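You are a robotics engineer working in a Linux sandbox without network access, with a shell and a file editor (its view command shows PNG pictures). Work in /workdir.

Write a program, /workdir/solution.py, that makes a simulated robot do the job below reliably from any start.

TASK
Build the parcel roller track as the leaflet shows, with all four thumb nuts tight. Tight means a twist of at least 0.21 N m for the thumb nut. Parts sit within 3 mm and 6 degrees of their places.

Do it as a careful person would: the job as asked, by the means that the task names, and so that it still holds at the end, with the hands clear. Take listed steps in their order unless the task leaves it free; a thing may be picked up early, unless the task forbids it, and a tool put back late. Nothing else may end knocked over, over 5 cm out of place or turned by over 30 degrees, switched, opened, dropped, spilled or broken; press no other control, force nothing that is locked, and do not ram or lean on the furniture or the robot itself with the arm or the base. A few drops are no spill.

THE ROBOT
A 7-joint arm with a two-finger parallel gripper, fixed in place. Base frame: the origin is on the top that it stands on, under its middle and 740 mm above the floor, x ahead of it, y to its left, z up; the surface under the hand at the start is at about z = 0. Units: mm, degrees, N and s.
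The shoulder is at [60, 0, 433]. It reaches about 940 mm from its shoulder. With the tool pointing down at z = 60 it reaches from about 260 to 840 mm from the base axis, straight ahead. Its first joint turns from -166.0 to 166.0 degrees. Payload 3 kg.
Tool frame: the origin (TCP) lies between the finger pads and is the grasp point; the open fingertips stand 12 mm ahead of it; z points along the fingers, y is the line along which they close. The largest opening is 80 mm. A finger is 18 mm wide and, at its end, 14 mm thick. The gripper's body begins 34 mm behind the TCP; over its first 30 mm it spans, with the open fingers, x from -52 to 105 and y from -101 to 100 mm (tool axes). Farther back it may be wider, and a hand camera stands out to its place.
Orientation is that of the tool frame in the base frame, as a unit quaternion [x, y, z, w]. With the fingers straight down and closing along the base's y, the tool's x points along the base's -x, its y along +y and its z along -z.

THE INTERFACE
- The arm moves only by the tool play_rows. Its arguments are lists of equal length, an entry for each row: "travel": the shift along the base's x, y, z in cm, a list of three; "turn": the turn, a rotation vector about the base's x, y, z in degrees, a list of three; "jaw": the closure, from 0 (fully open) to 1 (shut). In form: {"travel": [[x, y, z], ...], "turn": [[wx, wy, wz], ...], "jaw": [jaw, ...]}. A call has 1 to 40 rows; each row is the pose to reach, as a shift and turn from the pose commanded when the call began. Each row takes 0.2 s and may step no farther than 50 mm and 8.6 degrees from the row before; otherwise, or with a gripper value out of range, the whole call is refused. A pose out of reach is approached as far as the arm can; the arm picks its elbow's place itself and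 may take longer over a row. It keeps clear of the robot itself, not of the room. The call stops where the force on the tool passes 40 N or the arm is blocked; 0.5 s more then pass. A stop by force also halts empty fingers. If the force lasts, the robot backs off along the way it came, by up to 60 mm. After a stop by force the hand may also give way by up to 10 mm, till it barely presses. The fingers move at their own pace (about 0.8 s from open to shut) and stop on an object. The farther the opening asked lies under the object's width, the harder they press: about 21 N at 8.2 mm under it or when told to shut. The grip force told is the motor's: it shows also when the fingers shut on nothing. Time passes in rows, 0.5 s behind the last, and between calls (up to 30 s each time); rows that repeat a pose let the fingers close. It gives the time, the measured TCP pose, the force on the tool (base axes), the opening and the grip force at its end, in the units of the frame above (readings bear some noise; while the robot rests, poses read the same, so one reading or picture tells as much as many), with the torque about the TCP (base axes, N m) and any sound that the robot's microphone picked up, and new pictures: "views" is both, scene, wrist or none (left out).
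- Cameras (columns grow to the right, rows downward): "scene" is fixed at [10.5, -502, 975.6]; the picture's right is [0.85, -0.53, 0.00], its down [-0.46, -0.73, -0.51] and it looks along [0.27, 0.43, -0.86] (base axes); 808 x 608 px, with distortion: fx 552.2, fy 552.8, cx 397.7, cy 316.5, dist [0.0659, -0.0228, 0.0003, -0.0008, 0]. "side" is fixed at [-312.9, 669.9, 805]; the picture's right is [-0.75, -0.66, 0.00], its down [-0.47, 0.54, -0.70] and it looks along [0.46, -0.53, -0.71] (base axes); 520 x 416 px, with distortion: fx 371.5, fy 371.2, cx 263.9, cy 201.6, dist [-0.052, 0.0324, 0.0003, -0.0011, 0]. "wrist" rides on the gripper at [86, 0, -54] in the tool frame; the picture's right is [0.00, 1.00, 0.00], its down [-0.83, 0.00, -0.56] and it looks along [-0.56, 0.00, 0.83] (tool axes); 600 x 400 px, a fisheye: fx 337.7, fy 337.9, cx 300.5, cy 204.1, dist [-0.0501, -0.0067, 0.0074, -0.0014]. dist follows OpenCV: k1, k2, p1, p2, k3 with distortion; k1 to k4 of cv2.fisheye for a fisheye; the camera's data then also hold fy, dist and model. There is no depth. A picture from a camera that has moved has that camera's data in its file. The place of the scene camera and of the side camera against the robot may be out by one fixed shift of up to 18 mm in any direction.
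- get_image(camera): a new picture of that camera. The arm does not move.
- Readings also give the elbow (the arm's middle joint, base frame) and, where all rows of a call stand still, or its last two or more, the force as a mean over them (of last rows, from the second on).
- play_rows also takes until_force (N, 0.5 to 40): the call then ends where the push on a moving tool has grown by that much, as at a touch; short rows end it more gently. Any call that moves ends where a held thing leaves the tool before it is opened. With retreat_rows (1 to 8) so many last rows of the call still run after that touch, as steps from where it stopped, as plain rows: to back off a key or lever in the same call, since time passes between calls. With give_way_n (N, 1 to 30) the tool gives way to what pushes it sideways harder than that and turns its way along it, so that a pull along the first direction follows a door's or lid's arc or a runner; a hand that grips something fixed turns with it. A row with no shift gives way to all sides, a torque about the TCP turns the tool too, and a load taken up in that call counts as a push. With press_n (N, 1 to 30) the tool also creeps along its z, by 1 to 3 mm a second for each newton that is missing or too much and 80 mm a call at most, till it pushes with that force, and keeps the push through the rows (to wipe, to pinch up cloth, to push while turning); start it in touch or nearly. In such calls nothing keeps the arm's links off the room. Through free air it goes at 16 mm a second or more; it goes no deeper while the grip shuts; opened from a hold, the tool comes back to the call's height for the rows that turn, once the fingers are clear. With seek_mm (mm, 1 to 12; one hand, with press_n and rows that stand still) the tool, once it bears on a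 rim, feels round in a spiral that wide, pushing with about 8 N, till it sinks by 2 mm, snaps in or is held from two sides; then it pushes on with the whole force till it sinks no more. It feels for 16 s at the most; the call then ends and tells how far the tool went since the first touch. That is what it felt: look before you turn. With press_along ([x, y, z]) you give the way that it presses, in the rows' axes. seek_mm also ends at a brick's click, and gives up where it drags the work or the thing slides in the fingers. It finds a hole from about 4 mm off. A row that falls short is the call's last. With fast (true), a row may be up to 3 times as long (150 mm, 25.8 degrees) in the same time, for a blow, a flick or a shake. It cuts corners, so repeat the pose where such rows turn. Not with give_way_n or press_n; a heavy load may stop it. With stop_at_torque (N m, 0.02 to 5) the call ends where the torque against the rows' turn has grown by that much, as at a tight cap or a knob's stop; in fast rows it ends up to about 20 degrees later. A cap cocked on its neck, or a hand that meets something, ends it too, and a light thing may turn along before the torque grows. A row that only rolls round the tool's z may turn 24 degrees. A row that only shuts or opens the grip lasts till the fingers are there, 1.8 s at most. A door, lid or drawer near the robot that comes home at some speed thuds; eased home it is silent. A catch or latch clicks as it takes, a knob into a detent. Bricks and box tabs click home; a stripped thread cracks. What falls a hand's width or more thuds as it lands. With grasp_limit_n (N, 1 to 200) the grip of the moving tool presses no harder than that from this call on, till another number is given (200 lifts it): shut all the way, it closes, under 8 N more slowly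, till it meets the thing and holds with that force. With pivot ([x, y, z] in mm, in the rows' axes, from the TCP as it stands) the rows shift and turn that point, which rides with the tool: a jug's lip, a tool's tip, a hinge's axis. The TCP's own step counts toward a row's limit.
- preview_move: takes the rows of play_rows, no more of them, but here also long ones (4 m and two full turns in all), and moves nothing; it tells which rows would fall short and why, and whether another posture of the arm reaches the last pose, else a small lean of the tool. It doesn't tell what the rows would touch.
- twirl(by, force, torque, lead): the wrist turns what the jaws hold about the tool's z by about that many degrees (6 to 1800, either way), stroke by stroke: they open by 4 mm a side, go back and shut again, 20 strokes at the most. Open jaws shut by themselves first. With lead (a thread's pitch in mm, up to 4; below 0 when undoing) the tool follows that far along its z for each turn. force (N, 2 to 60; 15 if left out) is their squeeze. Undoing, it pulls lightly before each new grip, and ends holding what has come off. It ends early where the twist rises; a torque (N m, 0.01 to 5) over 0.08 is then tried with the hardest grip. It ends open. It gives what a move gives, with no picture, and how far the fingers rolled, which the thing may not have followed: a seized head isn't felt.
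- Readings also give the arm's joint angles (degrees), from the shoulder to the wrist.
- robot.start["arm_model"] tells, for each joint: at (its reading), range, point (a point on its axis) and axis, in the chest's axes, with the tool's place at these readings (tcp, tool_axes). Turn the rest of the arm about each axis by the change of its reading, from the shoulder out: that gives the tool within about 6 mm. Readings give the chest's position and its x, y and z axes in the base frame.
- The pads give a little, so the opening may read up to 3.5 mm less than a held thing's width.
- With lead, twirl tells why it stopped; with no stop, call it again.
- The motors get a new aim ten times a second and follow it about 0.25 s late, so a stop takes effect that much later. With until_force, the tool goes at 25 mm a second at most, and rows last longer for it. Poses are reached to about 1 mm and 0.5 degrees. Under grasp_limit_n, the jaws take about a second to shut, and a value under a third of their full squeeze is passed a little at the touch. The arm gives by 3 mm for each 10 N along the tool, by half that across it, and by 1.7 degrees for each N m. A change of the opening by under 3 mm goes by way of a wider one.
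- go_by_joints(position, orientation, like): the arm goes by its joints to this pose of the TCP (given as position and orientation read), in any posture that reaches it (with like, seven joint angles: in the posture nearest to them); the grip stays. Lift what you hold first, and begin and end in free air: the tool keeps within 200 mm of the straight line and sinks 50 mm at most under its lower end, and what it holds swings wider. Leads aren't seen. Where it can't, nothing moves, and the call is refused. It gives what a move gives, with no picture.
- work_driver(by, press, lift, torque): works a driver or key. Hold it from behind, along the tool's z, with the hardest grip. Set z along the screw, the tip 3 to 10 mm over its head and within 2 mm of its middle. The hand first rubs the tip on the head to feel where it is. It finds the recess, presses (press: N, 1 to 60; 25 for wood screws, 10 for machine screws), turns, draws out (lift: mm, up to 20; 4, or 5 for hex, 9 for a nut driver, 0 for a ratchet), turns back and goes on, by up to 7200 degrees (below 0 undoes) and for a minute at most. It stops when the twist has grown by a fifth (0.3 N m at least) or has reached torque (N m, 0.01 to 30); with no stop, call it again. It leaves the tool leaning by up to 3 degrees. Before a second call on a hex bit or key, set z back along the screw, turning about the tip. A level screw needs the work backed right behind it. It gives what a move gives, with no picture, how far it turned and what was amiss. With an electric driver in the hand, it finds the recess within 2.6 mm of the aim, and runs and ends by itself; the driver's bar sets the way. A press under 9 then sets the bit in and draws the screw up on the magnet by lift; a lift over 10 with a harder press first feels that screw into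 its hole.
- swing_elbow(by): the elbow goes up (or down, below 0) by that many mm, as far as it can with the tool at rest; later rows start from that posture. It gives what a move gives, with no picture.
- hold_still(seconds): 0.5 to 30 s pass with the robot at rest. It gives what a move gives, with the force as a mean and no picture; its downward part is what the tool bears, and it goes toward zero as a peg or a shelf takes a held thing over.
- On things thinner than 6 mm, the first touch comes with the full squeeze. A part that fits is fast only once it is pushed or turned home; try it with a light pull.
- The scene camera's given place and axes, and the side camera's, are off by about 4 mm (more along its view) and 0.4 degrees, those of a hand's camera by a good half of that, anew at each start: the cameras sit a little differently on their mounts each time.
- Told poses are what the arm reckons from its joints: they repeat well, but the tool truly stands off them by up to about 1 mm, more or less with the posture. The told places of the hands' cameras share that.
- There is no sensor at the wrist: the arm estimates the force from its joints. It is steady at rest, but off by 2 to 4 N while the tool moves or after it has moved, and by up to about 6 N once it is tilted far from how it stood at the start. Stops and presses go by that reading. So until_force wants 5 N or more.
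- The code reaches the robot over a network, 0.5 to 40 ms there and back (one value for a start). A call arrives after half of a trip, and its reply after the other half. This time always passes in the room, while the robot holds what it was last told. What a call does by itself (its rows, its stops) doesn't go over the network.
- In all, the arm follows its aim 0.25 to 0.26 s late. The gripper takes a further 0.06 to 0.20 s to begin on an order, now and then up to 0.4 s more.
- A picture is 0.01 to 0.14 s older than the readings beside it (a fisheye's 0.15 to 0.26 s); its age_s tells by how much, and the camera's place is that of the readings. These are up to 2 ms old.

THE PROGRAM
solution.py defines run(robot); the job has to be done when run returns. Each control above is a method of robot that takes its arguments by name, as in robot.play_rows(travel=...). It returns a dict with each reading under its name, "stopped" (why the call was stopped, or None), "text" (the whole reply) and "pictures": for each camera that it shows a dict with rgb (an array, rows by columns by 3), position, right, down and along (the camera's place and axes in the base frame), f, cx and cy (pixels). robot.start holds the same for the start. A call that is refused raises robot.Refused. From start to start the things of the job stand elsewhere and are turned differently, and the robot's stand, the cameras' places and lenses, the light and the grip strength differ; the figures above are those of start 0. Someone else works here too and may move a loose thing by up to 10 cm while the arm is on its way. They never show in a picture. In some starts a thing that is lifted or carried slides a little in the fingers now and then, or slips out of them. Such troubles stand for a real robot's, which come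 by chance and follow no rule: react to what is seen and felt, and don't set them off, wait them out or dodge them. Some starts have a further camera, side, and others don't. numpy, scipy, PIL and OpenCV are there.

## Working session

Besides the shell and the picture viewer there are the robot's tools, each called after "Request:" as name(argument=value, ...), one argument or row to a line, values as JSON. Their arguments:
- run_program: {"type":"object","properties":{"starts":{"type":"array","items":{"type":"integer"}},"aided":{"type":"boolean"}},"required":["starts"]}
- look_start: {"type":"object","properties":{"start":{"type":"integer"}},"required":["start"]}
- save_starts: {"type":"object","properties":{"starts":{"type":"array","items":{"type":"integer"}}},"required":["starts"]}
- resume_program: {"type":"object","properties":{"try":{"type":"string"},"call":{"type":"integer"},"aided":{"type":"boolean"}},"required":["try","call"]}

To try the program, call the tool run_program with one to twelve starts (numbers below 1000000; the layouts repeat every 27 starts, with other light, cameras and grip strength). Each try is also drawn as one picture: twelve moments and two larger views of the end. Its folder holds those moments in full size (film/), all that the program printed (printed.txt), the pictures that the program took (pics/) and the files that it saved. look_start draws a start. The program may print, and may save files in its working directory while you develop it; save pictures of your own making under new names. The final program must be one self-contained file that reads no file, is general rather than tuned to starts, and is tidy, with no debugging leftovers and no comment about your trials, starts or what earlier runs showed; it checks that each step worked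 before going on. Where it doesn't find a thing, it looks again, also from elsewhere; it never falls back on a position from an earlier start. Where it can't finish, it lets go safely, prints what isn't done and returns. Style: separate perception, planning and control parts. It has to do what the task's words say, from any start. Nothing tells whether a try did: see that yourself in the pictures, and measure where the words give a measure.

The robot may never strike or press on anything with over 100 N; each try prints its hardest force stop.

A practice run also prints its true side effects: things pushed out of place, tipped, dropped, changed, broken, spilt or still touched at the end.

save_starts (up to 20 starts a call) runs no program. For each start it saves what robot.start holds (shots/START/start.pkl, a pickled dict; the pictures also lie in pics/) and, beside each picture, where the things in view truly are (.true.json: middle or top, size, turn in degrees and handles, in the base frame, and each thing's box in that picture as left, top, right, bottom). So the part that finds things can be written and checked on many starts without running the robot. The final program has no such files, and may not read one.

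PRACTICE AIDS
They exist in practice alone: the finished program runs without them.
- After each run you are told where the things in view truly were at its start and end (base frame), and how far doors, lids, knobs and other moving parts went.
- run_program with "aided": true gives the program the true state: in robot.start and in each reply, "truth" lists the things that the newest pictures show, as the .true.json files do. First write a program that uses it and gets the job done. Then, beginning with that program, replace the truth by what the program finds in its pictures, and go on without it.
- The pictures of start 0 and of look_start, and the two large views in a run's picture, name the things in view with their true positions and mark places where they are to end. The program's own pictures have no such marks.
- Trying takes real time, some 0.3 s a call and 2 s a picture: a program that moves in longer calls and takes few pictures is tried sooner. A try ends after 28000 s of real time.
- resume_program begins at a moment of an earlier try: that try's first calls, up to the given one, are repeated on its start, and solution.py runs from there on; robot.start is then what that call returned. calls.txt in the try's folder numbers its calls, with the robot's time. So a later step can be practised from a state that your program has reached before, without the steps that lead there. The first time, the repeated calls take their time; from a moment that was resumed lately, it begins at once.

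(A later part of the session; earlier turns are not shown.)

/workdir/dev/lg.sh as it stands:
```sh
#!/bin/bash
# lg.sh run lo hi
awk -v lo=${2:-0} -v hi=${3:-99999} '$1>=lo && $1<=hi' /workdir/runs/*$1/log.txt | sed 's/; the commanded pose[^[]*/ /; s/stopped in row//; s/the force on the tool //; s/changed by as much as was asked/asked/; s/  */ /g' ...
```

Request:
run_program(
  starts=[104,98,87,88],
  aided=true,
)

```text
start 104: the program ran to its end; ended at 1191 s after 634 calls; force stops 1, the hardest at 40 N; side effects: none; picture: runs/047_start104/film.png
truly, at the start (base frame, mm): track frame middle [302.0, 268.0, 45.0], turned -88.0 degrees; steel roller middle [-12.0, 644.0, 15.0], turned -33.0 degrees; steel roller middle [109.0, 540.0, 15.0], turned 18.0 degrees; steel roller middle [260.0, 600.0, 23.0], turned 0.0 degrees; steel roller middle [310.0, 600.0, 23.0], turned 0.0 degrees; brake roller middle [410.0, 600.0, 23.0], turned 0.0 degrees; steel roller middle [360.0, 600.0, 23.0], turned 0.0 degrees; brake roller middle [547.0, 594.0, 19.0], turned -86.0 degrees; end stop middle [285.0, 740.0, 33.0], turned -90.0 degrees; keeper bar middle [320.0, 58.0, 20.0], turned 0.0 degrees; guide rail middle [319.0, -27.0, 24.0], turned 0.0 degrees; keeper bar middle [320.0, 16.0, 20.0], turned 0.0 degrees; guide rail middle [362.0, -140.0, 14.0], turned -178.0 degrees; spacer middle [216.0, -221.0, 8.0], turned -7.0 degrees; spacer middle [273.0, -248.0, 10.0], turned 166.0 degrees; spacer middle [339.0, -270.0, 10.0], turned -61.0 degrees
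truly, at the end (base frame, mm): track frame middle [302.0, 268.0, 45.0], turned -88.0 degrees; steel roller middle [298.0, 408.0, 34.0], turned -88.0 degrees; steel roller middle [304.0, 199.0, 34.0], turned 92.0 degrees; steel roller middle [301.0, 324.0, 34.0], turned -88.0 degrees; steel roller middle [302.0, 282.0, 34.0], turned 92.0 degrees; brake roller middle [303.0, 240.0, 34.0], turned 92.0 degrees; steel roller middle [299.0, 365.0, 34.0], turned -88.0 degrees; brake roller middle [305.0, 156.0, 34.0], turned 92.0 degrees; end stop middle [307.0, 121.0, 55.0], turned 92.0 degrees; keeper bar middle [380.0, 270.0, 42.0], turned -88.0 degrees; guide rail middle [319.0, -27.0, 24.0], turned 0.0 degrees; keeper bar middle [224.0, 265.0, 42.0], turned 92.0 degrees; guide rail middle [362.0, -140.0, 14.0], turned -178.0 degrees; spacer middle [31.0, 531.0, 10.0], turned 37.0 degrees; spacer middle [230.0, 93.0, 54.0], turned 79.0 degrees; spacer middle [218.0, 437.0, 54.0], turned -98.0 degrees
83 Setback: something was in the way of the fingers at the steel roller.
235 Setback: something was in the way of the fingers at the steel roller.
324 ## test: letting go [ 38.6 465.9 113.2]
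325 Setback: the end stop was let go for the test.
344 Setback: the end stop has to be gripped anew.
623 Setback: the spacer has to be gripped anew.
634 ##                                                   ~~~~~~~~~~~~~~^~~~~~~~
TypeError: can't multiply sequence by non-int of type 'numpy.bool'

634 ## robot 1191 s, real 1566 s, cpu 230 s

start 98: the program ran to its end; ended at 1168 s after 621 calls; force stops 0; side effects: none; picture: runs/047_start98/film.png
truly, at the start (base frame, mm): track frame middle [285.0, 214.0, 45.0], turned 92.0 degrees; steel roller middle [67.0, 543.0, 15.0], turned 69.0 degrees; steel roller middle [39.0, 277.0, 15.0], turned -58.0 degrees; steel roller middle [260.0, 500.0, 23.0], turned 0.0 degrees; steel roller middle [540.0, 510.0, 19.0], turned 99.0 degrees; brake roller middle [410.0, 500.0, 23.0], turned 0.0 degrees; steel roller middle [360.0, 500.0, 23.0], turned 0.0 degrees; brake roller middle [483.0, 657.0, 15.0], turned 104.0 degrees; end stop middle [285.0, 640.0, 33.0], turned -90.0 degrees; keeper bar middle [318.0, -47.0, 20.0], turned 0.0 degrees; guide rail middle [320.0, -126.0, 24.0], turned 0.0 degrees; keeper bar middle [320.0, -84.0, 20.0], turned 0.0 degrees; guide rail middle [320.0, -168.0, 24.0], turned 0.0 degrees; spacer middle [245.0, -351.0, 10.0], turned 91.0 degrees; spacer middle [591.0, -175.0, 10.0], turned 98.0 degrees; spacer middle [106.0, -280.0, 10.0], turned 82.0 degrees
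truly, at the end (base frame, mm): track frame middle [285.0, 213.0, 45.0], turned 92.0 degrees; steel roller middle [287.0, 157.0, 34.0], turned -88.0 degrees; steel roller middle [282.0, 283.0, 34.0], turned -88.0 degrees; steel roller middle [289.0, 74.0, 34.0], turned -88.0 degrees; steel roller middle [284.0, 200.0, 34.0], turned -88.0 degrees; brake roller middle [280.0, 326.0, 34.0], turned -88.0 degrees; steel roller middle [288.0, 115.0, 34.0], turned -88.0 degrees; brake roller middle [284.0, 241.0, 34.0], turned -88.0 degrees; end stop middle [280.0, 360.0, 55.0], turned -88.0 degrees; keeper bar middle [363.0, 216.0, 42.0], turned 92.0 degrees; guide rail middle [320.0, -126.0, 24.0], turned 0.0 degrees; keeper bar middle [207.0, 211.0, 42.0], turned 92.0 degrees; guide rail middle [320.0, -168.0, 24.0], turned 0.0 degrees; spacer middle [362.0, -195.0, 12.0], turned 52.0 degrees; spacer middle [591.0, -175.0, 10.0], turned 98.0 degrees; spacer middle [106.0, -280.0, 10.0], turned 82.0 degrees
50 Setback: the steel roller slipped out of the fingers.
97 Setback: the steel roller was not where it had been seen.
306 ## test: letting go [  3.8 474.2 113. ]
307 Setback: the end stop was let go for the test.
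325 Setback: the end stop has to be gripped anew.
619 Setback: the spacer slipped out of the fingers.
621 ##                                                   ~~~~~~~~~~~~~~^~~~~~~~
TypeError: can't multiply sequence by non-int of type 'numpy.bool'

621 ## robot 1168 s, real 1536 s, cpu 237 s

start 87: the program ran to its end; ended at 1774 s after 999 calls; force stops 0; side effects: none; picture: runs/047_start87/film.png
truly, at the start (base frame, mm): track frame middle [342.0, 145.0, 45.0], turned -105.0 degrees; steel roller middle [210.0, 450.0, 23.0], turned 0.0 degrees; steel roller middle [29.0, 295.0, 15.0], turned 170.0 degrees; steel roller middle [310.0, 450.0, 23.0], turned 0.0 degrees; steel roller middle [462.0, 648.0, 15.0], turned -87.0 degrees; brake roller middle [460.0, 450.0, 23.0], turned 0.0 degrees; steel roller middle [410.0, 450.0, 23.0], turned 0.0 degrees; brake roller middle [594.0, 496.0, 15.0], turned -135.0 degrees; end stop middle [335.0, 590.0, 33.0], turned -90.0 degrees; keeper bar middle [370.0, -92.0, 20.0], turned 0.0 degrees; guide rail middle [370.0, -176.0, 24.0], turned 0.0 degrees; keeper bar middle [370.0, -134.0, 20.0], turned 0.0 degrees; guide rail middle [370.0, -220.0, 24.0], turned -3.0 degrees; spacer middle [343.0, -388.0, 10.0], turned 11.0 degrees; spacer middle [153.0, -351.0, 10.0], turned -67.0 degrees; spacer middle [97.0, -346.0, 10.0], turned 146.0 degrees
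truly, at the end (base frame, mm): track frame middle [341.0, 146.0, 45.0], turned -105.0 degrees; steel roller middle [323.0, 78.0, 34.0], turned 75.0 degrees; steel roller middle [344.0, 159.0, 34.0], turned 75.0 degrees; steel roller middle [356.0, 200.0, 34.0], turned 75.0 degrees; brake roller middle [334.0, 119.0, 34.0], turned 75.0 degrees; steel roller middle [366.0, 240.0, 34.0], turned -105.0 degrees; brake roller middle [312.0, 37.0, 34.0], turned 75.0 degrees; end stop middle [303.0, 3.0, 55.0], turned -105.0 degrees; keeper bar middle [265.0, 165.0, 42.0], turned 75.0 degrees; guide rail middle [265.0, 165.0, 70.0], turned -105.0 degrees; keeper bar middle [416.0, 126.0, 42.0], turned 75.0 degrees; guide rail middle [416.0, 125.0, 70.0], turned 75.0 degrees; spacer middle [461.0, 292.0, 54.0], turned -3.0 degrees; spacer middle [309.0, 331.0, 54.0], turned -112.0 degrees; spacer middle [222.0, 0.0, 54.0], turned 44.0 degrees; spacer middle [372.0, -40.0, 54.0], turned -91.0 degrees
252 ## test: letting go [ 53.4 471.  113.9]
253 Setback: the end stop was let go for the test.
272 Setback: the end stop has to be gripped anew.
306 Setback: the fingers missed the end stop.
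323 Setback: the end stop has to be gripped anew.
762 Setback: something was in the way of the fingers at the thumb nut.
999 The roller track is built and its four nuts are tight.
999 ## robot 1774 s, real 2495 s, cpu 265 s

start 88: the program ran to its end; ended at 918 s after 497 calls; force stops 0; side effects: none; picture: runs/047_start88/film.png
truly, at the start (base frame, mm): track frame middle [308.0, 139.0, 45.0], turned -94.0 degrees; steel roller middle [227.0, 458.0, 23.0], turned 98.0 degrees; steel roller middle [85.0, 321.0, 15.0], turned -13.0 degrees; steel roller middle [289.0, 664.0, 15.0], turned -120.0 degrees; steel roller middle [578.0, 586.0, 15.0], turned 117.0 degrees; brake roller middle [460.0, 450.0, 23.0], turned 0.0 degrees; steel roller middle [410.0, 450.0, 23.0], turned 0.0 degrees; brake roller middle [626.0, 487.0, 15.0], turned -115.0 degrees; end stop middle [335.0, 590.0, 33.0], turned -90.0 degrees; keeper bar middle [370.0, -92.0, 20.0], turned 0.0 degrees; guide rail middle [370.0, -176.0, 24.0], turned 0.0 degrees; keeper bar middle [370.0, -134.0, 20.0], turned 0.0 degrees; guide rail middle [367.0, -225.0, 24.0], turned 0.0 degrees; spacer middle [384.0, -288.0, 18.0], turned 103.0 degrees; spacer middle [155.0, -418.0, 10.0], turned 16.0 degrees; spacer middle [369.0, -377.0, 10.0], turned -114.0 degrees
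truly, at the end (base frame, mm): track frame middle [308.0, 139.0, 45.0], turned -94.0 degrees; steel roller middle [316.0, 279.0, 34.0], turned -94.0 degrees; steel roller middle [308.0, 152.0, 34.0], turned 87.0 degrees; steel roller middle [311.0, 195.0, 34.0], turned 86.0 degrees; steel roller middle [302.0, 69.0, 34.0], turned -93.0 degrees; brake roller middle [305.0, 111.0, 34.0], turned 86.0 degrees; steel roller middle [313.0, 237.0, 34.0], turned 86.0 degrees; brake roller middle [300.0, 27.0, 34.0], turned 86.0 degrees; end stop middle [298.0, -8.0, 55.0], turned 86.0 degrees; keeper bar middle [369.0, -110.0, 20.0], turned 1.0 degrees; guide rail middle [370.0, -176.0, 24.0], turned 0.0 degrees; keeper bar middle [370.0, -134.0, 20.0], turned 0.0 degrees; guide rail middle [367.0, -225.0, 24.0], turned 0.0 degrees; spacer middle [384.0, -288.0, 18.0], turned 103.0 degrees; spacer middle [155.0, -418.0, 10.0], turned 16.0 degrees; spacer middle [369.0, -377.0, 10.0], turned -114.0 degrees
80 Setback: the steel roller slipped out of the fingers.
222 Setback: the steel roller was not where it had been seen.
297 ## test: letting go [ 54.1 471.  113.5]
298 Setback: the end stop was let go for the test.
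358 Setback: the keeper bar slipped out of the fingers.
390 Setback: something was in the way of the fingers at the keeper bar.
411 Setback: something was in the way of the fingers at the keeper bar.
432 Setback: something was in the way of the fingers at the keeper bar.
452 Setback: something was in the way of the fingers at the keeper bar.
473 Setback: something was in the way of the fingers at the keeper bar.
495 Setback: something was in the way of the fingers at the keeper bar.
497 ## 5, in _advance3
    _adv3(self)
    ~~~~~^^^^^^
  File "solution.py", line 2775, in _advance2
    raise KeyboardInterrupt
KeyboardInterrupt

497 ## robot 918 s, real 1135 s, cpu 170 s
```

```bash
cd /workdir/dev; ./lg.sh 047_start88 335 435 150; echo; ./lg.sh 047_start87 272 375 130 | grep -v "held\|frame"; echo; grep -n "stop:" /workdir/runs/047_start104/log.txt | cut -c1-170
```

```text
 335 611 held [-0.3 -0. 0. -0.1 0.3 0. ] 0.62
 335 611 ends [ 0.5 -0.5]
 342 622 frame 0.3 0.57
 342 622 seat [-0.2 -1.1 -0.4 0. 0.2 -0.5] 0.63
 342 622 keeper bar [ 0. -78. 42.]
 346 632 see [371.6 -92.2 19.3 -0.1 -0.5 0. ] [ 2.1 0. -1.8] 0.57 0.74 0
 346 632 pick 15 [45. 4. 0.] 0 25 [-15. 22. 0. 158. -1. -1. -14.]
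 351 642 see [371.6 -92.4 19.4 -0.1 0.1 0. ] [-0.1 -0.2 0.1] 0.58 0.66 0
 354 647 miss [ 0.5 0.2 -0.1]
 355 648 gap 18.2
 358 653 stop: 6: the held thing left the tool [ 416.7 -112.1 104.4]
 358 653 Setback: the keeper bar slipped out of the fingers.
 369 671 search [(array([ 370.6, -110.6, 17.7, 0.8, -0. , 0. ]), 0.52)]
 369 671 keeper bar [ 0. -78. 42.]
 375 689 see [ 369.9 -110.4 19.2 0.7 -0.4 0. ] [-0.7 0.2 1.5] 0.62 0.78 0
 375 689 pick 27 [45. 6.5 0. ] 0 25 [-18. 22. 0. 157. -1. 0. -17.]
 380 700 see [ 369.9 -110.5 19.3 0.7 -0.1 0. ] [-0. -0.1 0. ] 0.64 0.69 0
 383 705 stop: 12: asked [ 415.3 -110.2 34.3]
 383 705 miss [0.4 0.4 8.5]
 385 707 stop: 4: asked [ 414.9 -108.1 34.7]
 385 707 miss [0.1 0.2 8.9]
 387 710 stop: 4: asked [ 414.7 -111.4 34.3]
 387 710 miss [-0.2 -0.4 8.5]
 390 713 Setback: something was in the way of the fingers at the keeper bar.
 392 715 keeper bar [ 0. -78. 42.]
 397 729 see [ 369.5 -110.6 19.7 0.9 -0.2 0. ] [-0.4 -0.1 0.4] 0.63 0.77 0
 397 729 pick 31 [65. 6.5 0. ] 0 25 [-17. 23. 0. 154. -0. 3. -17.]
 401 738 see [ 369.9 -110.8 19.1 0.8 -0. 0. ] [ 0.4 -0.2 -0.5] 0.64 0.7 0
 404 744 stop: 11: asked [ 435.6 -110.2 34.6]
 404 744 miss [0.8 0.3 8.9]
 406 746 stop: 4: asked [ 434.7 -107.5 34.5]
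 406 746 miss [-0.2 -0.4 8.8]
 408 748 stop: 4: asked [ 435.6 -111.7 34.5]
 408 748 miss [ 0.8 -0.2 8.8]
 411 752 Setback: something was in the way of the fingers at the keeper bar.
 413 754 keeper bar [ 0. -78. 42.]
 418 766 see [ 369.5 -110.8 19.7 0.9 -0.1 0. ] [-0.4 -0. 0.6] 0.63 0.76 0
 418 766 pick 38 [ 22. 4. -12.] 13 27 [ 8. 23. -20. 153. 2. 15. -12.]
 422 778 see [ 369.4 -110.6 19.6 0.8 -0.2 0. ] [-0.1 0.2 -0.1] 0.67 0.75 0
 425 783 stop: 11: asked [ 393.6 -109.1 34.9]
 425 783 miss [-0.2 0.1 11.5]
 427 786 stop: 4: asked [ 393.7 -107.2 34.7]
 427 786 miss [-0. 0.2 11.5]
 429 788 stop: 4: asked [ 393.8 -111.5 34.6]
 429 788 miss [ 0.1 0.6 11. ]
 432 791 Setback: something was in the way of the fingers at the keeper bar.
 434 794 keeper bar [ 0. -78. 42.]

 272 508 Setback: the end stop has to be gripped anew.
 273 509 set down [-100.1 -335.8 14.7] 0
 290 540 search [(array([ -99.7, -336. , 4. , -90. , -0. , 90. ]), 0.49)]
 290 540 end stop [147. 0. 55.]
 294 554 see [ -99.9 -335.8 4. -90. -0. 90. ] [-0.2 0.3 -0. ] 0.53 0.56 1
 294 554 pick 18 [-0. 21. 0.] 90 29 [-145. 59. 1. 97. 37. 109. -76.]
 299 566 see [ -99.9 -336.9 4. -90. 0. 90. ] [-0. -1.1 -0. ] 0.47 0.42 1
 302 579 miss [ 0.1 -0.8 -0.3]
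 303 580 gap 0.0
 306 585 Setback: the fingers missed the end stop.
 308 587 end stop [147. 0. 55.]
 312 595 see [ -13.3 -341.6 4. -85.4 0. 90. ] [86.6 -4.7 0. ] 0.44 0.47 1
 312 595 pick 18 [-0. 0. 0.] 0 59 [-102. 24. -0. 160. -2. -3. -16.]
 316 608 see [ -13.7 -343. 4. -84.7 0. 90. ] [-0.4 -1.4 0. ] 0.35 0.38 1
 319 621 miss [-0.1 -0.3 0.1]
 320 622 gap 49.1
 323 626 Setback: the end stop has to be gripped anew.
 324 627 set down [-100. -320.4 15.2] 0
 337 651 search [(array([-100.6, -319.3, 4. , -90.2, 0. , 90. ]), 0.44)]
 337 651 end stop [147. 0. 55.]
 339 659 see [-100.1 -319.4 4. -90.4 -0. 90. ] [ 0.5 -0. -0. ] 0.49 0.54 1
 339 659 pick 18 [-0. 21. 0.] 90 29 [-149. 58. 3. 100. 35. 107. -76.]
 344 672 see [ -99.9 -320.2 4. -90.2 0. 90. ] [ 0.2 -0.8 0. ] 0.44 0.47 1
 347 685 miss [ 0.2 -0.4 0.4]
 348 686 gap 7.7
 351 690 place 4 2 [-28. 17. 39. 154. 143. -18. 61.]
 368 718 wiggled to -5.2
 370 720 ends [0.8 1.5]

21:  76   154    stop: stopped in row 10: the force on the tool changed by as much as was asked; the commanded pose now lies on the r [108.3 539.9  31.3]
23:  78   156    stop: stopped in row 4: the force on the tool changed by as much as was asked; the commanded pose now lies on the ro [105.7 539.2  31.1]
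25:  80   158    stop: stopped in row 4: the force on the tool changed by as much as was asked; the commanded pose now lies on the ro [108.9 540.1  31.3]
100: 228   394    stop: stopped in row 11: the force on the tool changed by as much as was asked; the commanded pose now lies on the r [107.7 539.2  30.9]
102: 230   396    stop: stopped in row 4: the force on the tool changed by as much as was asked; the commanded pose now lies on the ro [106.2 538.4  30.8]
104: 232   398    stop: stopped in row 4: the force on the tool changed by as much as was asked; the commanded pose now lies on the ro [110.  540.2  31.4]
127: 297   521    stop: stopped in row 1: the force on the tool passed its limit at 40 N (the readings are from after the stop); the c [ 27.2 634.4  12.6]
```

```bash
cd /workdir/dev; for s in 104 98 87; do awk '/set down/{p=1} p&&/held|gap|pick|Setback/{print} /keeper bar \[/{if(p)exit}' /workdir/runs/047_start$s/log.txt | cut -c1-100 | tr -s ' '; echo; done; ./lg.sh 047_start104 60 100 140;  ./lg.sh 047_start104 215 262 140
```

```text
 309 543 pick 5 [-0. 19. 0.] 0 17 [73. 66. -0. 59. 0. 55. 73.]
 318 569 gap 7.8
 325 579 Setback: the end stop was let go for the test.
 334 599 pick 17 [-0. 0. 0.] 0 59 [ 91. 32. 1. 134. -2. 13. -83.]
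 341 623 gap 49.0
 344 627 held [ 0.5 -0.5 -0.2 0.4 -0.2 -0.1] 0.51
 344 627 Setback: the end stop has to be gripped anew.
 362 673 pick 22 [ 0. 21. -24.] 90 29 [-147. 83. -52. 111. 0. 80. -142.]
 375 720 gap 7.4
 378 724 held [-1. -0.1 -6.9 0.1 1.1 0. ] 0.76
 380 730 held [-0. -0.1 -0.4 0.1 0.3 -0.1] 0.74
 382 734 held [-0.2 -0.1 0.3 -0.1 -0.1 -0. ] 0.72
 384 738 held [ 0.2 0.1 2.1 -0.1 0.5 -0.1] 0.63
 386 741 held [ 0. 0. 0.9 0. -0.5 -0. ] 0.64
 388 744 held [ 0.1 -0. 0.2 0. -0.2 0. ] 0.62
 390 747 held [ 0.2 0.1 0.5 0. 0. -0. ] 0.63
 392 749 held [-0.1 -0. 0.2 -0. -0. -0. ] 0.57
 393 750 held [ 0. -0. 0.1 -0. -0. 0. ] 0.56
 399 762 held [-0.1 -0.1 0.3 -0.1 -0. 0. ] 0.66

 347 688 pick 13 [-0. 21. 0.] 90 29 [-148. 63. -1. 89. 35. 114. -76.]
 357 714 gap 7.5
 360 718 held [ 0.6 0. -0.9 -0.2 -0.2 0.2] 0.54
 362 721 held [ 0.1 -0. -0.6 -0. 0.2 0. ] 0.56
 364 724 held [ 2.2 -0.1 -2.1 0.2 -0.6 -0.1] 0.6
 366 727 held [-2.9 0.2 -0.6 -0. 0.1 -0.3] 0.57
 368 730 held [-0.1 0. -0.4 0. -0.2 -0. ] 0.48
 370 732 held [-0.2 -0. -0.1 0.1 -0.3 -0.1] 0.58
 372 734 held [ 0.3 -0. -0.2 -0. 0.6 0. ] 0.59
 374 737 held [-1.3 0. -0.6 0. 1.6 0.1] 0.57
 375 738 held [ 0. -0. -0.5 -0. 0.3 0. ] 0.58
 382 751 held [ 0. 0. 0.4 -0.1 -0.2 0. ] 0.64

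 294 554 pick 18 [-0. 21. 0.] 90 29 [-145. 59. 1. 97. 37. 109. -76.]
 303 580 gap 0.0
 306 585 Setback: the fingers missed the end stop.
 312 595 pick 18 [-0. 0. 0.] 0 59 [-102. 24. -0. 160. -2. -3. -16.]
 320 622 gap 49.1
 323 626 held [-0.3 -0.6 0. 0.3 -0.2 -0.1] 0.5
 323 626 Setback: the end stop has to be gripped anew.
 339 659 pick 18 [-0. 21. 0.] 90 29 [-149. 58. 3. 100. 35. 107. -76.]
 348 686 gap 7.7
 351 690 held [ 0.3 -0. -2.6 0.2 1.3 -0.4] 0.53
 353 692 held [ 0. -0. -0.2 -0. 0.1 0. ] 0.51
 355 695 held [ 2.3 -0. -0.1 0. -0.2 -0.1] 0.56
 357 698 held [-1.6 -0. -0.2 -0. 0.4 -0. ] 0.6
 359 701 held [ 0.2 -0. -0.3 -0. 0.3 0. ] 0.52
 361 704 held [-0.8 0. 0.4 -0. -0.1 -0. ] 0.55
 363 707 held [-0.4 0.1 0.6 -0. -0.6 0.1] 0.55
 364 708 held [-0.1 -0. 0.5 -0. -0.2 0. ] 0.55
 370 720 held [-0.1 -0.1 1.1 0.1 -0.3 0.1] 0.6

 61 130 wiggled to -5.3
 62 130 held [-0.2 0. -0. 0.1 0.2 0. ] 0.51
 62 130 ends [1.3 0.3]
 67 136 frame 0.7 0.55
 67 136 seat [-0.2 -0.2 0.8 -0.1 0.5 -0. ] 0.54
 67 136 steel roller [-56. 0. 34.]
 70 143 see [109.6 540.8 15.7 108.2 -0.2 -0.1] [ 0.1 1.4 -0.6] 0.53 0.53 0
 70 143 pick 4 [-0. 4. 0.] 6 36 [ 96. 36. -9. 127. -1. 15. -18.]
 73 149 see [109.2 540.4 15.3 108. -0.4 -0.1] [-0.4 -0.4 -0.4] 0.51 0.57 0
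 76 154 stop: 10: asked [108.3 539.9 31.3]
 76 154 miss [-0.1 0.7 12. ]
 78 156 stop: 4: asked [105.7 539.2 31.1]
 78 156 miss [ 0.1 -0. 12.1]
 80 158 stop: 4: asked [108.9 540.1 31.3]
 80 158 miss [-0.1 -0.7 12. ]
 83 161 Setback: something was in the way of the fingers at the steel roller.
 85 164 steel roller [-56. 0. 34.]
 87 168 see [259.1 600.5 23.8 89.9 0.3 0. ] [-1. -0. 1.6] 0.63 0.63 0
 87 168 pick 2 [-0. 4. 0.] 0 36 [ 72. 44. -0. 105. 0. 31. -18.]
 90 173 see [259.4 600.3 23.6 90. -0.3 0. ] [ 0.2 -0.3 -0.2] 0.56 0.53 0
 93 178 miss [-0.5 0.4 0.4]
 94 179 gap 29.4
 96 182 place 1 4 [ 53. 18. 0. 153. -1. 8. 52.]
 99 186 held [-0.1 -0. -0. 0.1 0.2 0. ] 0.48
 99 186 frame 0.2 0.52
 215 374 held [-0.2 -0.1 0.5 0. -0.1 0. ] 0.53
 215 374 ends [1. 1.4]
 220 380 frame 0.6 0.57
 220 380 seat [ 0.9 -0.1 0.7 -0.2 -0.7 0. ] 0.57
 220 380 steel roller [70. 0. 34.]
 222 383 see [109.7 540.5 15.7 108.2 0.2 -0.1] [0.4 0.1 0.4] 0.53 0.52 0
 222 383 pick 13 [-0. 4. 0.] 6 36 [ 97. 36. -10. 127. -1. 16. -18.]
 225 389 see [109.2 540.2 15.6 108. -0.2 -0.1] [-0.4 -0.3 -0.1] 0.5 0.57 0
 228 394 stop: 11: asked [107.7 539.2 30.9]
 228 394 miss [-0.4 -0.1 11.4]
 230 396 stop: 4: asked [106.2 538.4 30.8]
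 230 396 miss [-0.7 0.2 11.5]
 232 398 stop: 4: asked [110. 540.2 31.4]
 232 398 miss [-0.2 0.4 11.7]
 235 401 Setback: something was in the way of the fingers at the steel roller.
 237 404 steel roller [70. 0. 34.]
 239 408 see [109.4 541.1 15.4 108.6 1.3 -0.1] [ 0.1 0.9 -0.1] 0.52 0.52 0
 239 408 pick 14 [-22. 4. 0.] 6 36 [ 96. 34. -10. 130. -2. 15. -18.]
 242 413 see [109.3 540.3 15.2 108. -0.4 -0.1] [-0.1 -0.8 -0.2] 0.5 0.55 0
 245 418 miss [-0.3 0.5 0.4]
 246 419 gap 29.1
 248 422 place 8 17.5 [ 37. 14. -0. 165. 1. 1. -146.]
 252 429 held [-0.1 -0. -0. 0. 0.4 0. ] 0.53
 252 429 frame 0.2 0.54
 255 434 held [-0.1 -0. 0.3 0. -0.1 -0. ] 0.53
 255 434 ends [0.2 0.5]
 260 440 frame 0.6 0.57
 260 440 seat [ 0.5 0.6 0.5 0. -0.5 -0. ] 0.54
 260 440 clearing keeper bar
```

```bash
cd /workdir/dev; wc -l src/*.py; grep -n "def is_bar\|def is_ring\|def is_roller" -A4 src/*.py; grep -n "\] \* \|\] \*(" src/*.py
```

```text
    20 src/00_head.py
   225 src/10_geometry.py
   245 src/20_models.py
   122 src/25_scene.py
   255 src/30_views.py
    78 src/35_charts.py
    80 src/40_room.py
   245 src/45_parts.py
   129 src/50_kinematics.py
   156 src/55_paths.py
    73 src/58_lookouts.py
   395 src/60_plans.py
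   125 src/70_arm.py
   168 src/75_scout.py
   358 src/80_builder.py
  2674 total
src/20_models.py:120:    def is_ring(self):
src/20_models.py-121-        return self.half[0] == self.half[1]
src/20_models.py-122-
src/20_models.py-123-    @property
src/20_models.py:124:    def is_bar(self):
src/20_models.py-125-        return self.half[0] > 100
src/20_models.py-126-
src/20_models.py-127-    @property
src/20_models.py:128:    def is_roller(self):
src/20_models.py-129-        return self.half[1] == self.half[2]
src/20_models.py-130-
src/20_models.py-131-    @property
src/20_models.py-132-    def is_square_edged(self):
src/10_geometry.py:140:            if (eye[across] * signs > self.half[across]).any():
src/10_geometry.py:142:                start[across] = end[across] = self.half[across] * signs
src/10_geometry.py:174:        return (np.c_[cos, sin, np.full(count, side)] * self.half,
src/10_geometry.py:179:        return eye[2] * side - self.half[2] > 0.12 * length(eye[:2])
src/30_views.py:66:        return local[..., :2] * (bent / off_axis)[..., None] * self.focal + self.centre
src/30_views.py:107:        self.normals = self.tangents[:, ::-1] * (-1, 1)
src/30_views.py:115:        line = self.pixels[:, None] + across[:, None] * self.normals[:, None]
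src/30_views.py:181:    return (found[..., 0] * (tangents[..., 1] ** 2 - tangents[..., 0] ** 2)
src/30_views.py:182:            - found[..., 1] * 2 * tangents[..., 0] * tangents[..., 1])
src/30_views.py:239:        starts = [pose(CAMERA_MOUNT[:3, 2] * depth) for depth in range(-18, 19, 6)]
src/35_charts.py:43:        x, y = np.meshgrid(*[np.arange(-cells, cells + 1) * self.cell] * 2)
src/45_parts.py:145:        area = pose(part.where[:3, 3] * (1, 1, 0))
src/50_kinematics.py:68:    reach = last[:3, 3] - LINKS[6][0] * x6 - SHOULDER
src/50_kinematics.py:77:        z5 = np.sin(q6)[:, None] * x6 + np.cos(q6)[:, None] * y6
src/50_kinematics.py:78:        x5 = np.cos(q6)[:, None] * x6 - np.sin(q6)[:, None] * y6
src/50_kinematics.py:79:        x4 = -unit(reach - along[:, None] * z5)
src/50_kinematics.py:82:        z3 = np.sin(q4)[:, None] * x4 + np.cos(q4)[:, None] * z5
src/50_kinematics.py:83:        x3 = np.cos(q4)[:, None] * x4 - np.sin(q4)[:, None] * z5
src/55_paths.py:119:            found.append(np.array([near[0], -5, near[2] / 2, 150, near[4] * share, 15,
src/55_paths.py:120:                                   np.clip(near[6] * share + far[6] * (1 - share), -195, 105)]))
src/60_plans.py:32:    rollers = [STEEL_ROLLER] * 4 + [BRAKE_ROLLER, STEEL_ROLLER, BRAKE_ROLLER]
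src/60_plans.py:154:        tools = [turned @ twin @ grip for twin in kind.twins if twin[0, 0] * end > 0]
src/60_plans.py:218:    points = np.vstack([solid.edges(inverse(turned)[:3, 2] * -1000, 3)[0] for solid in kind.solids])
src/70_arm.py:43:            jaw=[self.jaw] * len(shifts), **options))
src/75_scout.py:62:                 + [RED_CROSSBAR.moved(scene.frame)] * (kind is END_STOP))
src/75_scout.py:71:        spot, views, is_bar = part.where[:3, 3] * (1, 1, 0), [], part.model.is_bar
src/75_scout.py:72:        for axis in [part.where[:3, 0] * is_bar] * (2 + is_bar) + [np.zeros(3)] * is_bar:
src/75_scout.py:137:        axis = part.where[:3, 0] * (not kind.is_ring)
src/80_builder.py:212:        self.slack += [step] * (step.kind is THUMB_NUT)
```

```bash
cd /workdir/dev; grep -n "    def \|^def \|^class " src/80_builder.py src/75_scout.py src/60_plans.py
```

```text
src/80_builder.py:10:class Builder:
src/80_builder.py:13:    def __init__(self, robot):
src/80_builder.py:21:    def scene(self):
src/80_builder.py:24:    def start(self, errand):
src/80_builder.py:33:    def approach(self, part, step):
src/80_builder.py:50:    def straddle(self, pick):
src/80_builder.py:72:    def take(self, pick):
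src/80_builder.py:89:    def withdraw(self, pick):
src/80_builder.py:95:    def sight_load(self):
src/80_builder.py:104:    def carry(self, step):
src/80_builder.py:120:    def insert(self, step, errand, offset):
src/80_builder.py:124:        def tool_at(height):
src/80_builder.py:127:        def height():
src/80_builder.py:130:        def sink(to):
src/80_builder.py:158:    def deliver(self, step):
src/80_builder.py:176:    def set_down(self):
src/80_builder.py:190:    def fit_part(self):
src/80_builder.py:208:    def tick_off(self, step):
src/80_builder.py:215:    def check(self, step, expected):
src/80_builder.py:229:    def reach_stud(self, top):
src/80_builder.py:246:    def leave_stud(self, errand):
src/80_builder.py:252:    def draw_frame_out(self, top, shift):
src/80_builder.py:261:    def run_down(self, errand):
src/80_builder.py:283:    def tighten(self, step):
src/80_builder.py:291:    def advance(self):
src/80_builder.py:303:    def has_landed(self, lost):
src/80_builder.py:312:    def recover(self):
src/80_builder.py:321:    def build(self):
src/80_builder.py:334:    def finish(self):
src/80_builder.py:350:def run(robot):
src/80_builder.py:356:def descr(T):  # DEBUG
src/75_scout.py:8:class Scout:
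src/75_scout.py:11:    def __init__(self, arm):
src/75_scout.py:15:    def hand(self):
src/75_scout.py:18:    def look_from(self, lookouts, airspace=None):
src/75_scout.py:25:    def overview(self):
src/75_scout.py:38:    def survey(self, steps):
src/75_scout.py:55:    def find(self, kind, count, area, half, views):
src/75_scout.py:69:    def search(self, part):
src/75_scout.py:81:    def sight_frame(self, views, doubt):
src/75_scout.py:86:    def frame_stands(self, views, within):
src/75_scout.py:94:    def gauge(self, within=0.0):
src/75_scout.py:110:    def relocate(self, views):
src/75_scout.py:120:    def refresh(self, part, views):
src/75_scout.py:133:    def close_looks(self, part, other_eyes):
src/75_scout.py:141:    def locate(self, part, hover):
src/75_scout.py:154:    def inspect(self, step, within):
src/60_plans.py:11:class Step:
src/60_plans.py:26:def leaflet_steps():
src/60_plans.py:27:    def on_studs(kind, z, drops, places):
src/60_plans.py:44:class Errand:
src/60_plans.py:64:    def tool(self):
src/60_plans.py:68:def cheapest(*errands):
src/60_plans.py:72:def backed_off(tool, by):
src/60_plans.py:76:def tilt(tool):
src/60_plans.py:80:def reaching_way(tool):
src/60_plans.py:85:def sinking_way(tool, height):
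src/60_plans.py:89:def hovers(tool):
src/60_plans.py:97:def staged(errand, hand, scene):
src/60_plans.py:109:def easiest(errands, opening, obstacles, scene, load=None, bound=np.inf):
src/60_plans.py:125:def approach_opening(kind, skew=np.eye(4)):
src/60_plans.py:132:def turning_cost(scene, part, turned):
src/60_plans.py:142:def plan_pick(scene, part, grip, skew, bound):
src/60_plans.py:162:def plan_place(scene, step, held):
src/60_plans.py:175:def grips(kind):
src/60_plans.py:191:def plan_transfer(scene, parts, step):
src/60_plans.py:209:def turn_between(first, second, share=1.0):
src/60_plans.py:216:def rest_height(kind, turned):
src/60_plans.py:222:def free_places(scene, kind):
src/60_plans.py:238:def run_out(room, place):
src/60_plans.py:244:def plan_overhang(scene, load, opening):
src/60_plans.py:259:def plan_set_down(scene, load, opening):
src/60_plans.py:280:def plan_rescue(scene, part):
src/60_plans.py:305:def plan_fetch(scene, parts, step):
src/60_plans.py:310:def due_steps(todo):
src/60_plans.py:315:def plan_next(scene, todo):
src/60_plans.py:330:def plan_clearing(scene, todo):
src/60_plans.py:344:def plan_exit(scene, pick, load):
src/60_plans.py:364:def plan_spin(scene, nut):
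src/60_plans.py:385:def plan_pull(scene):
```

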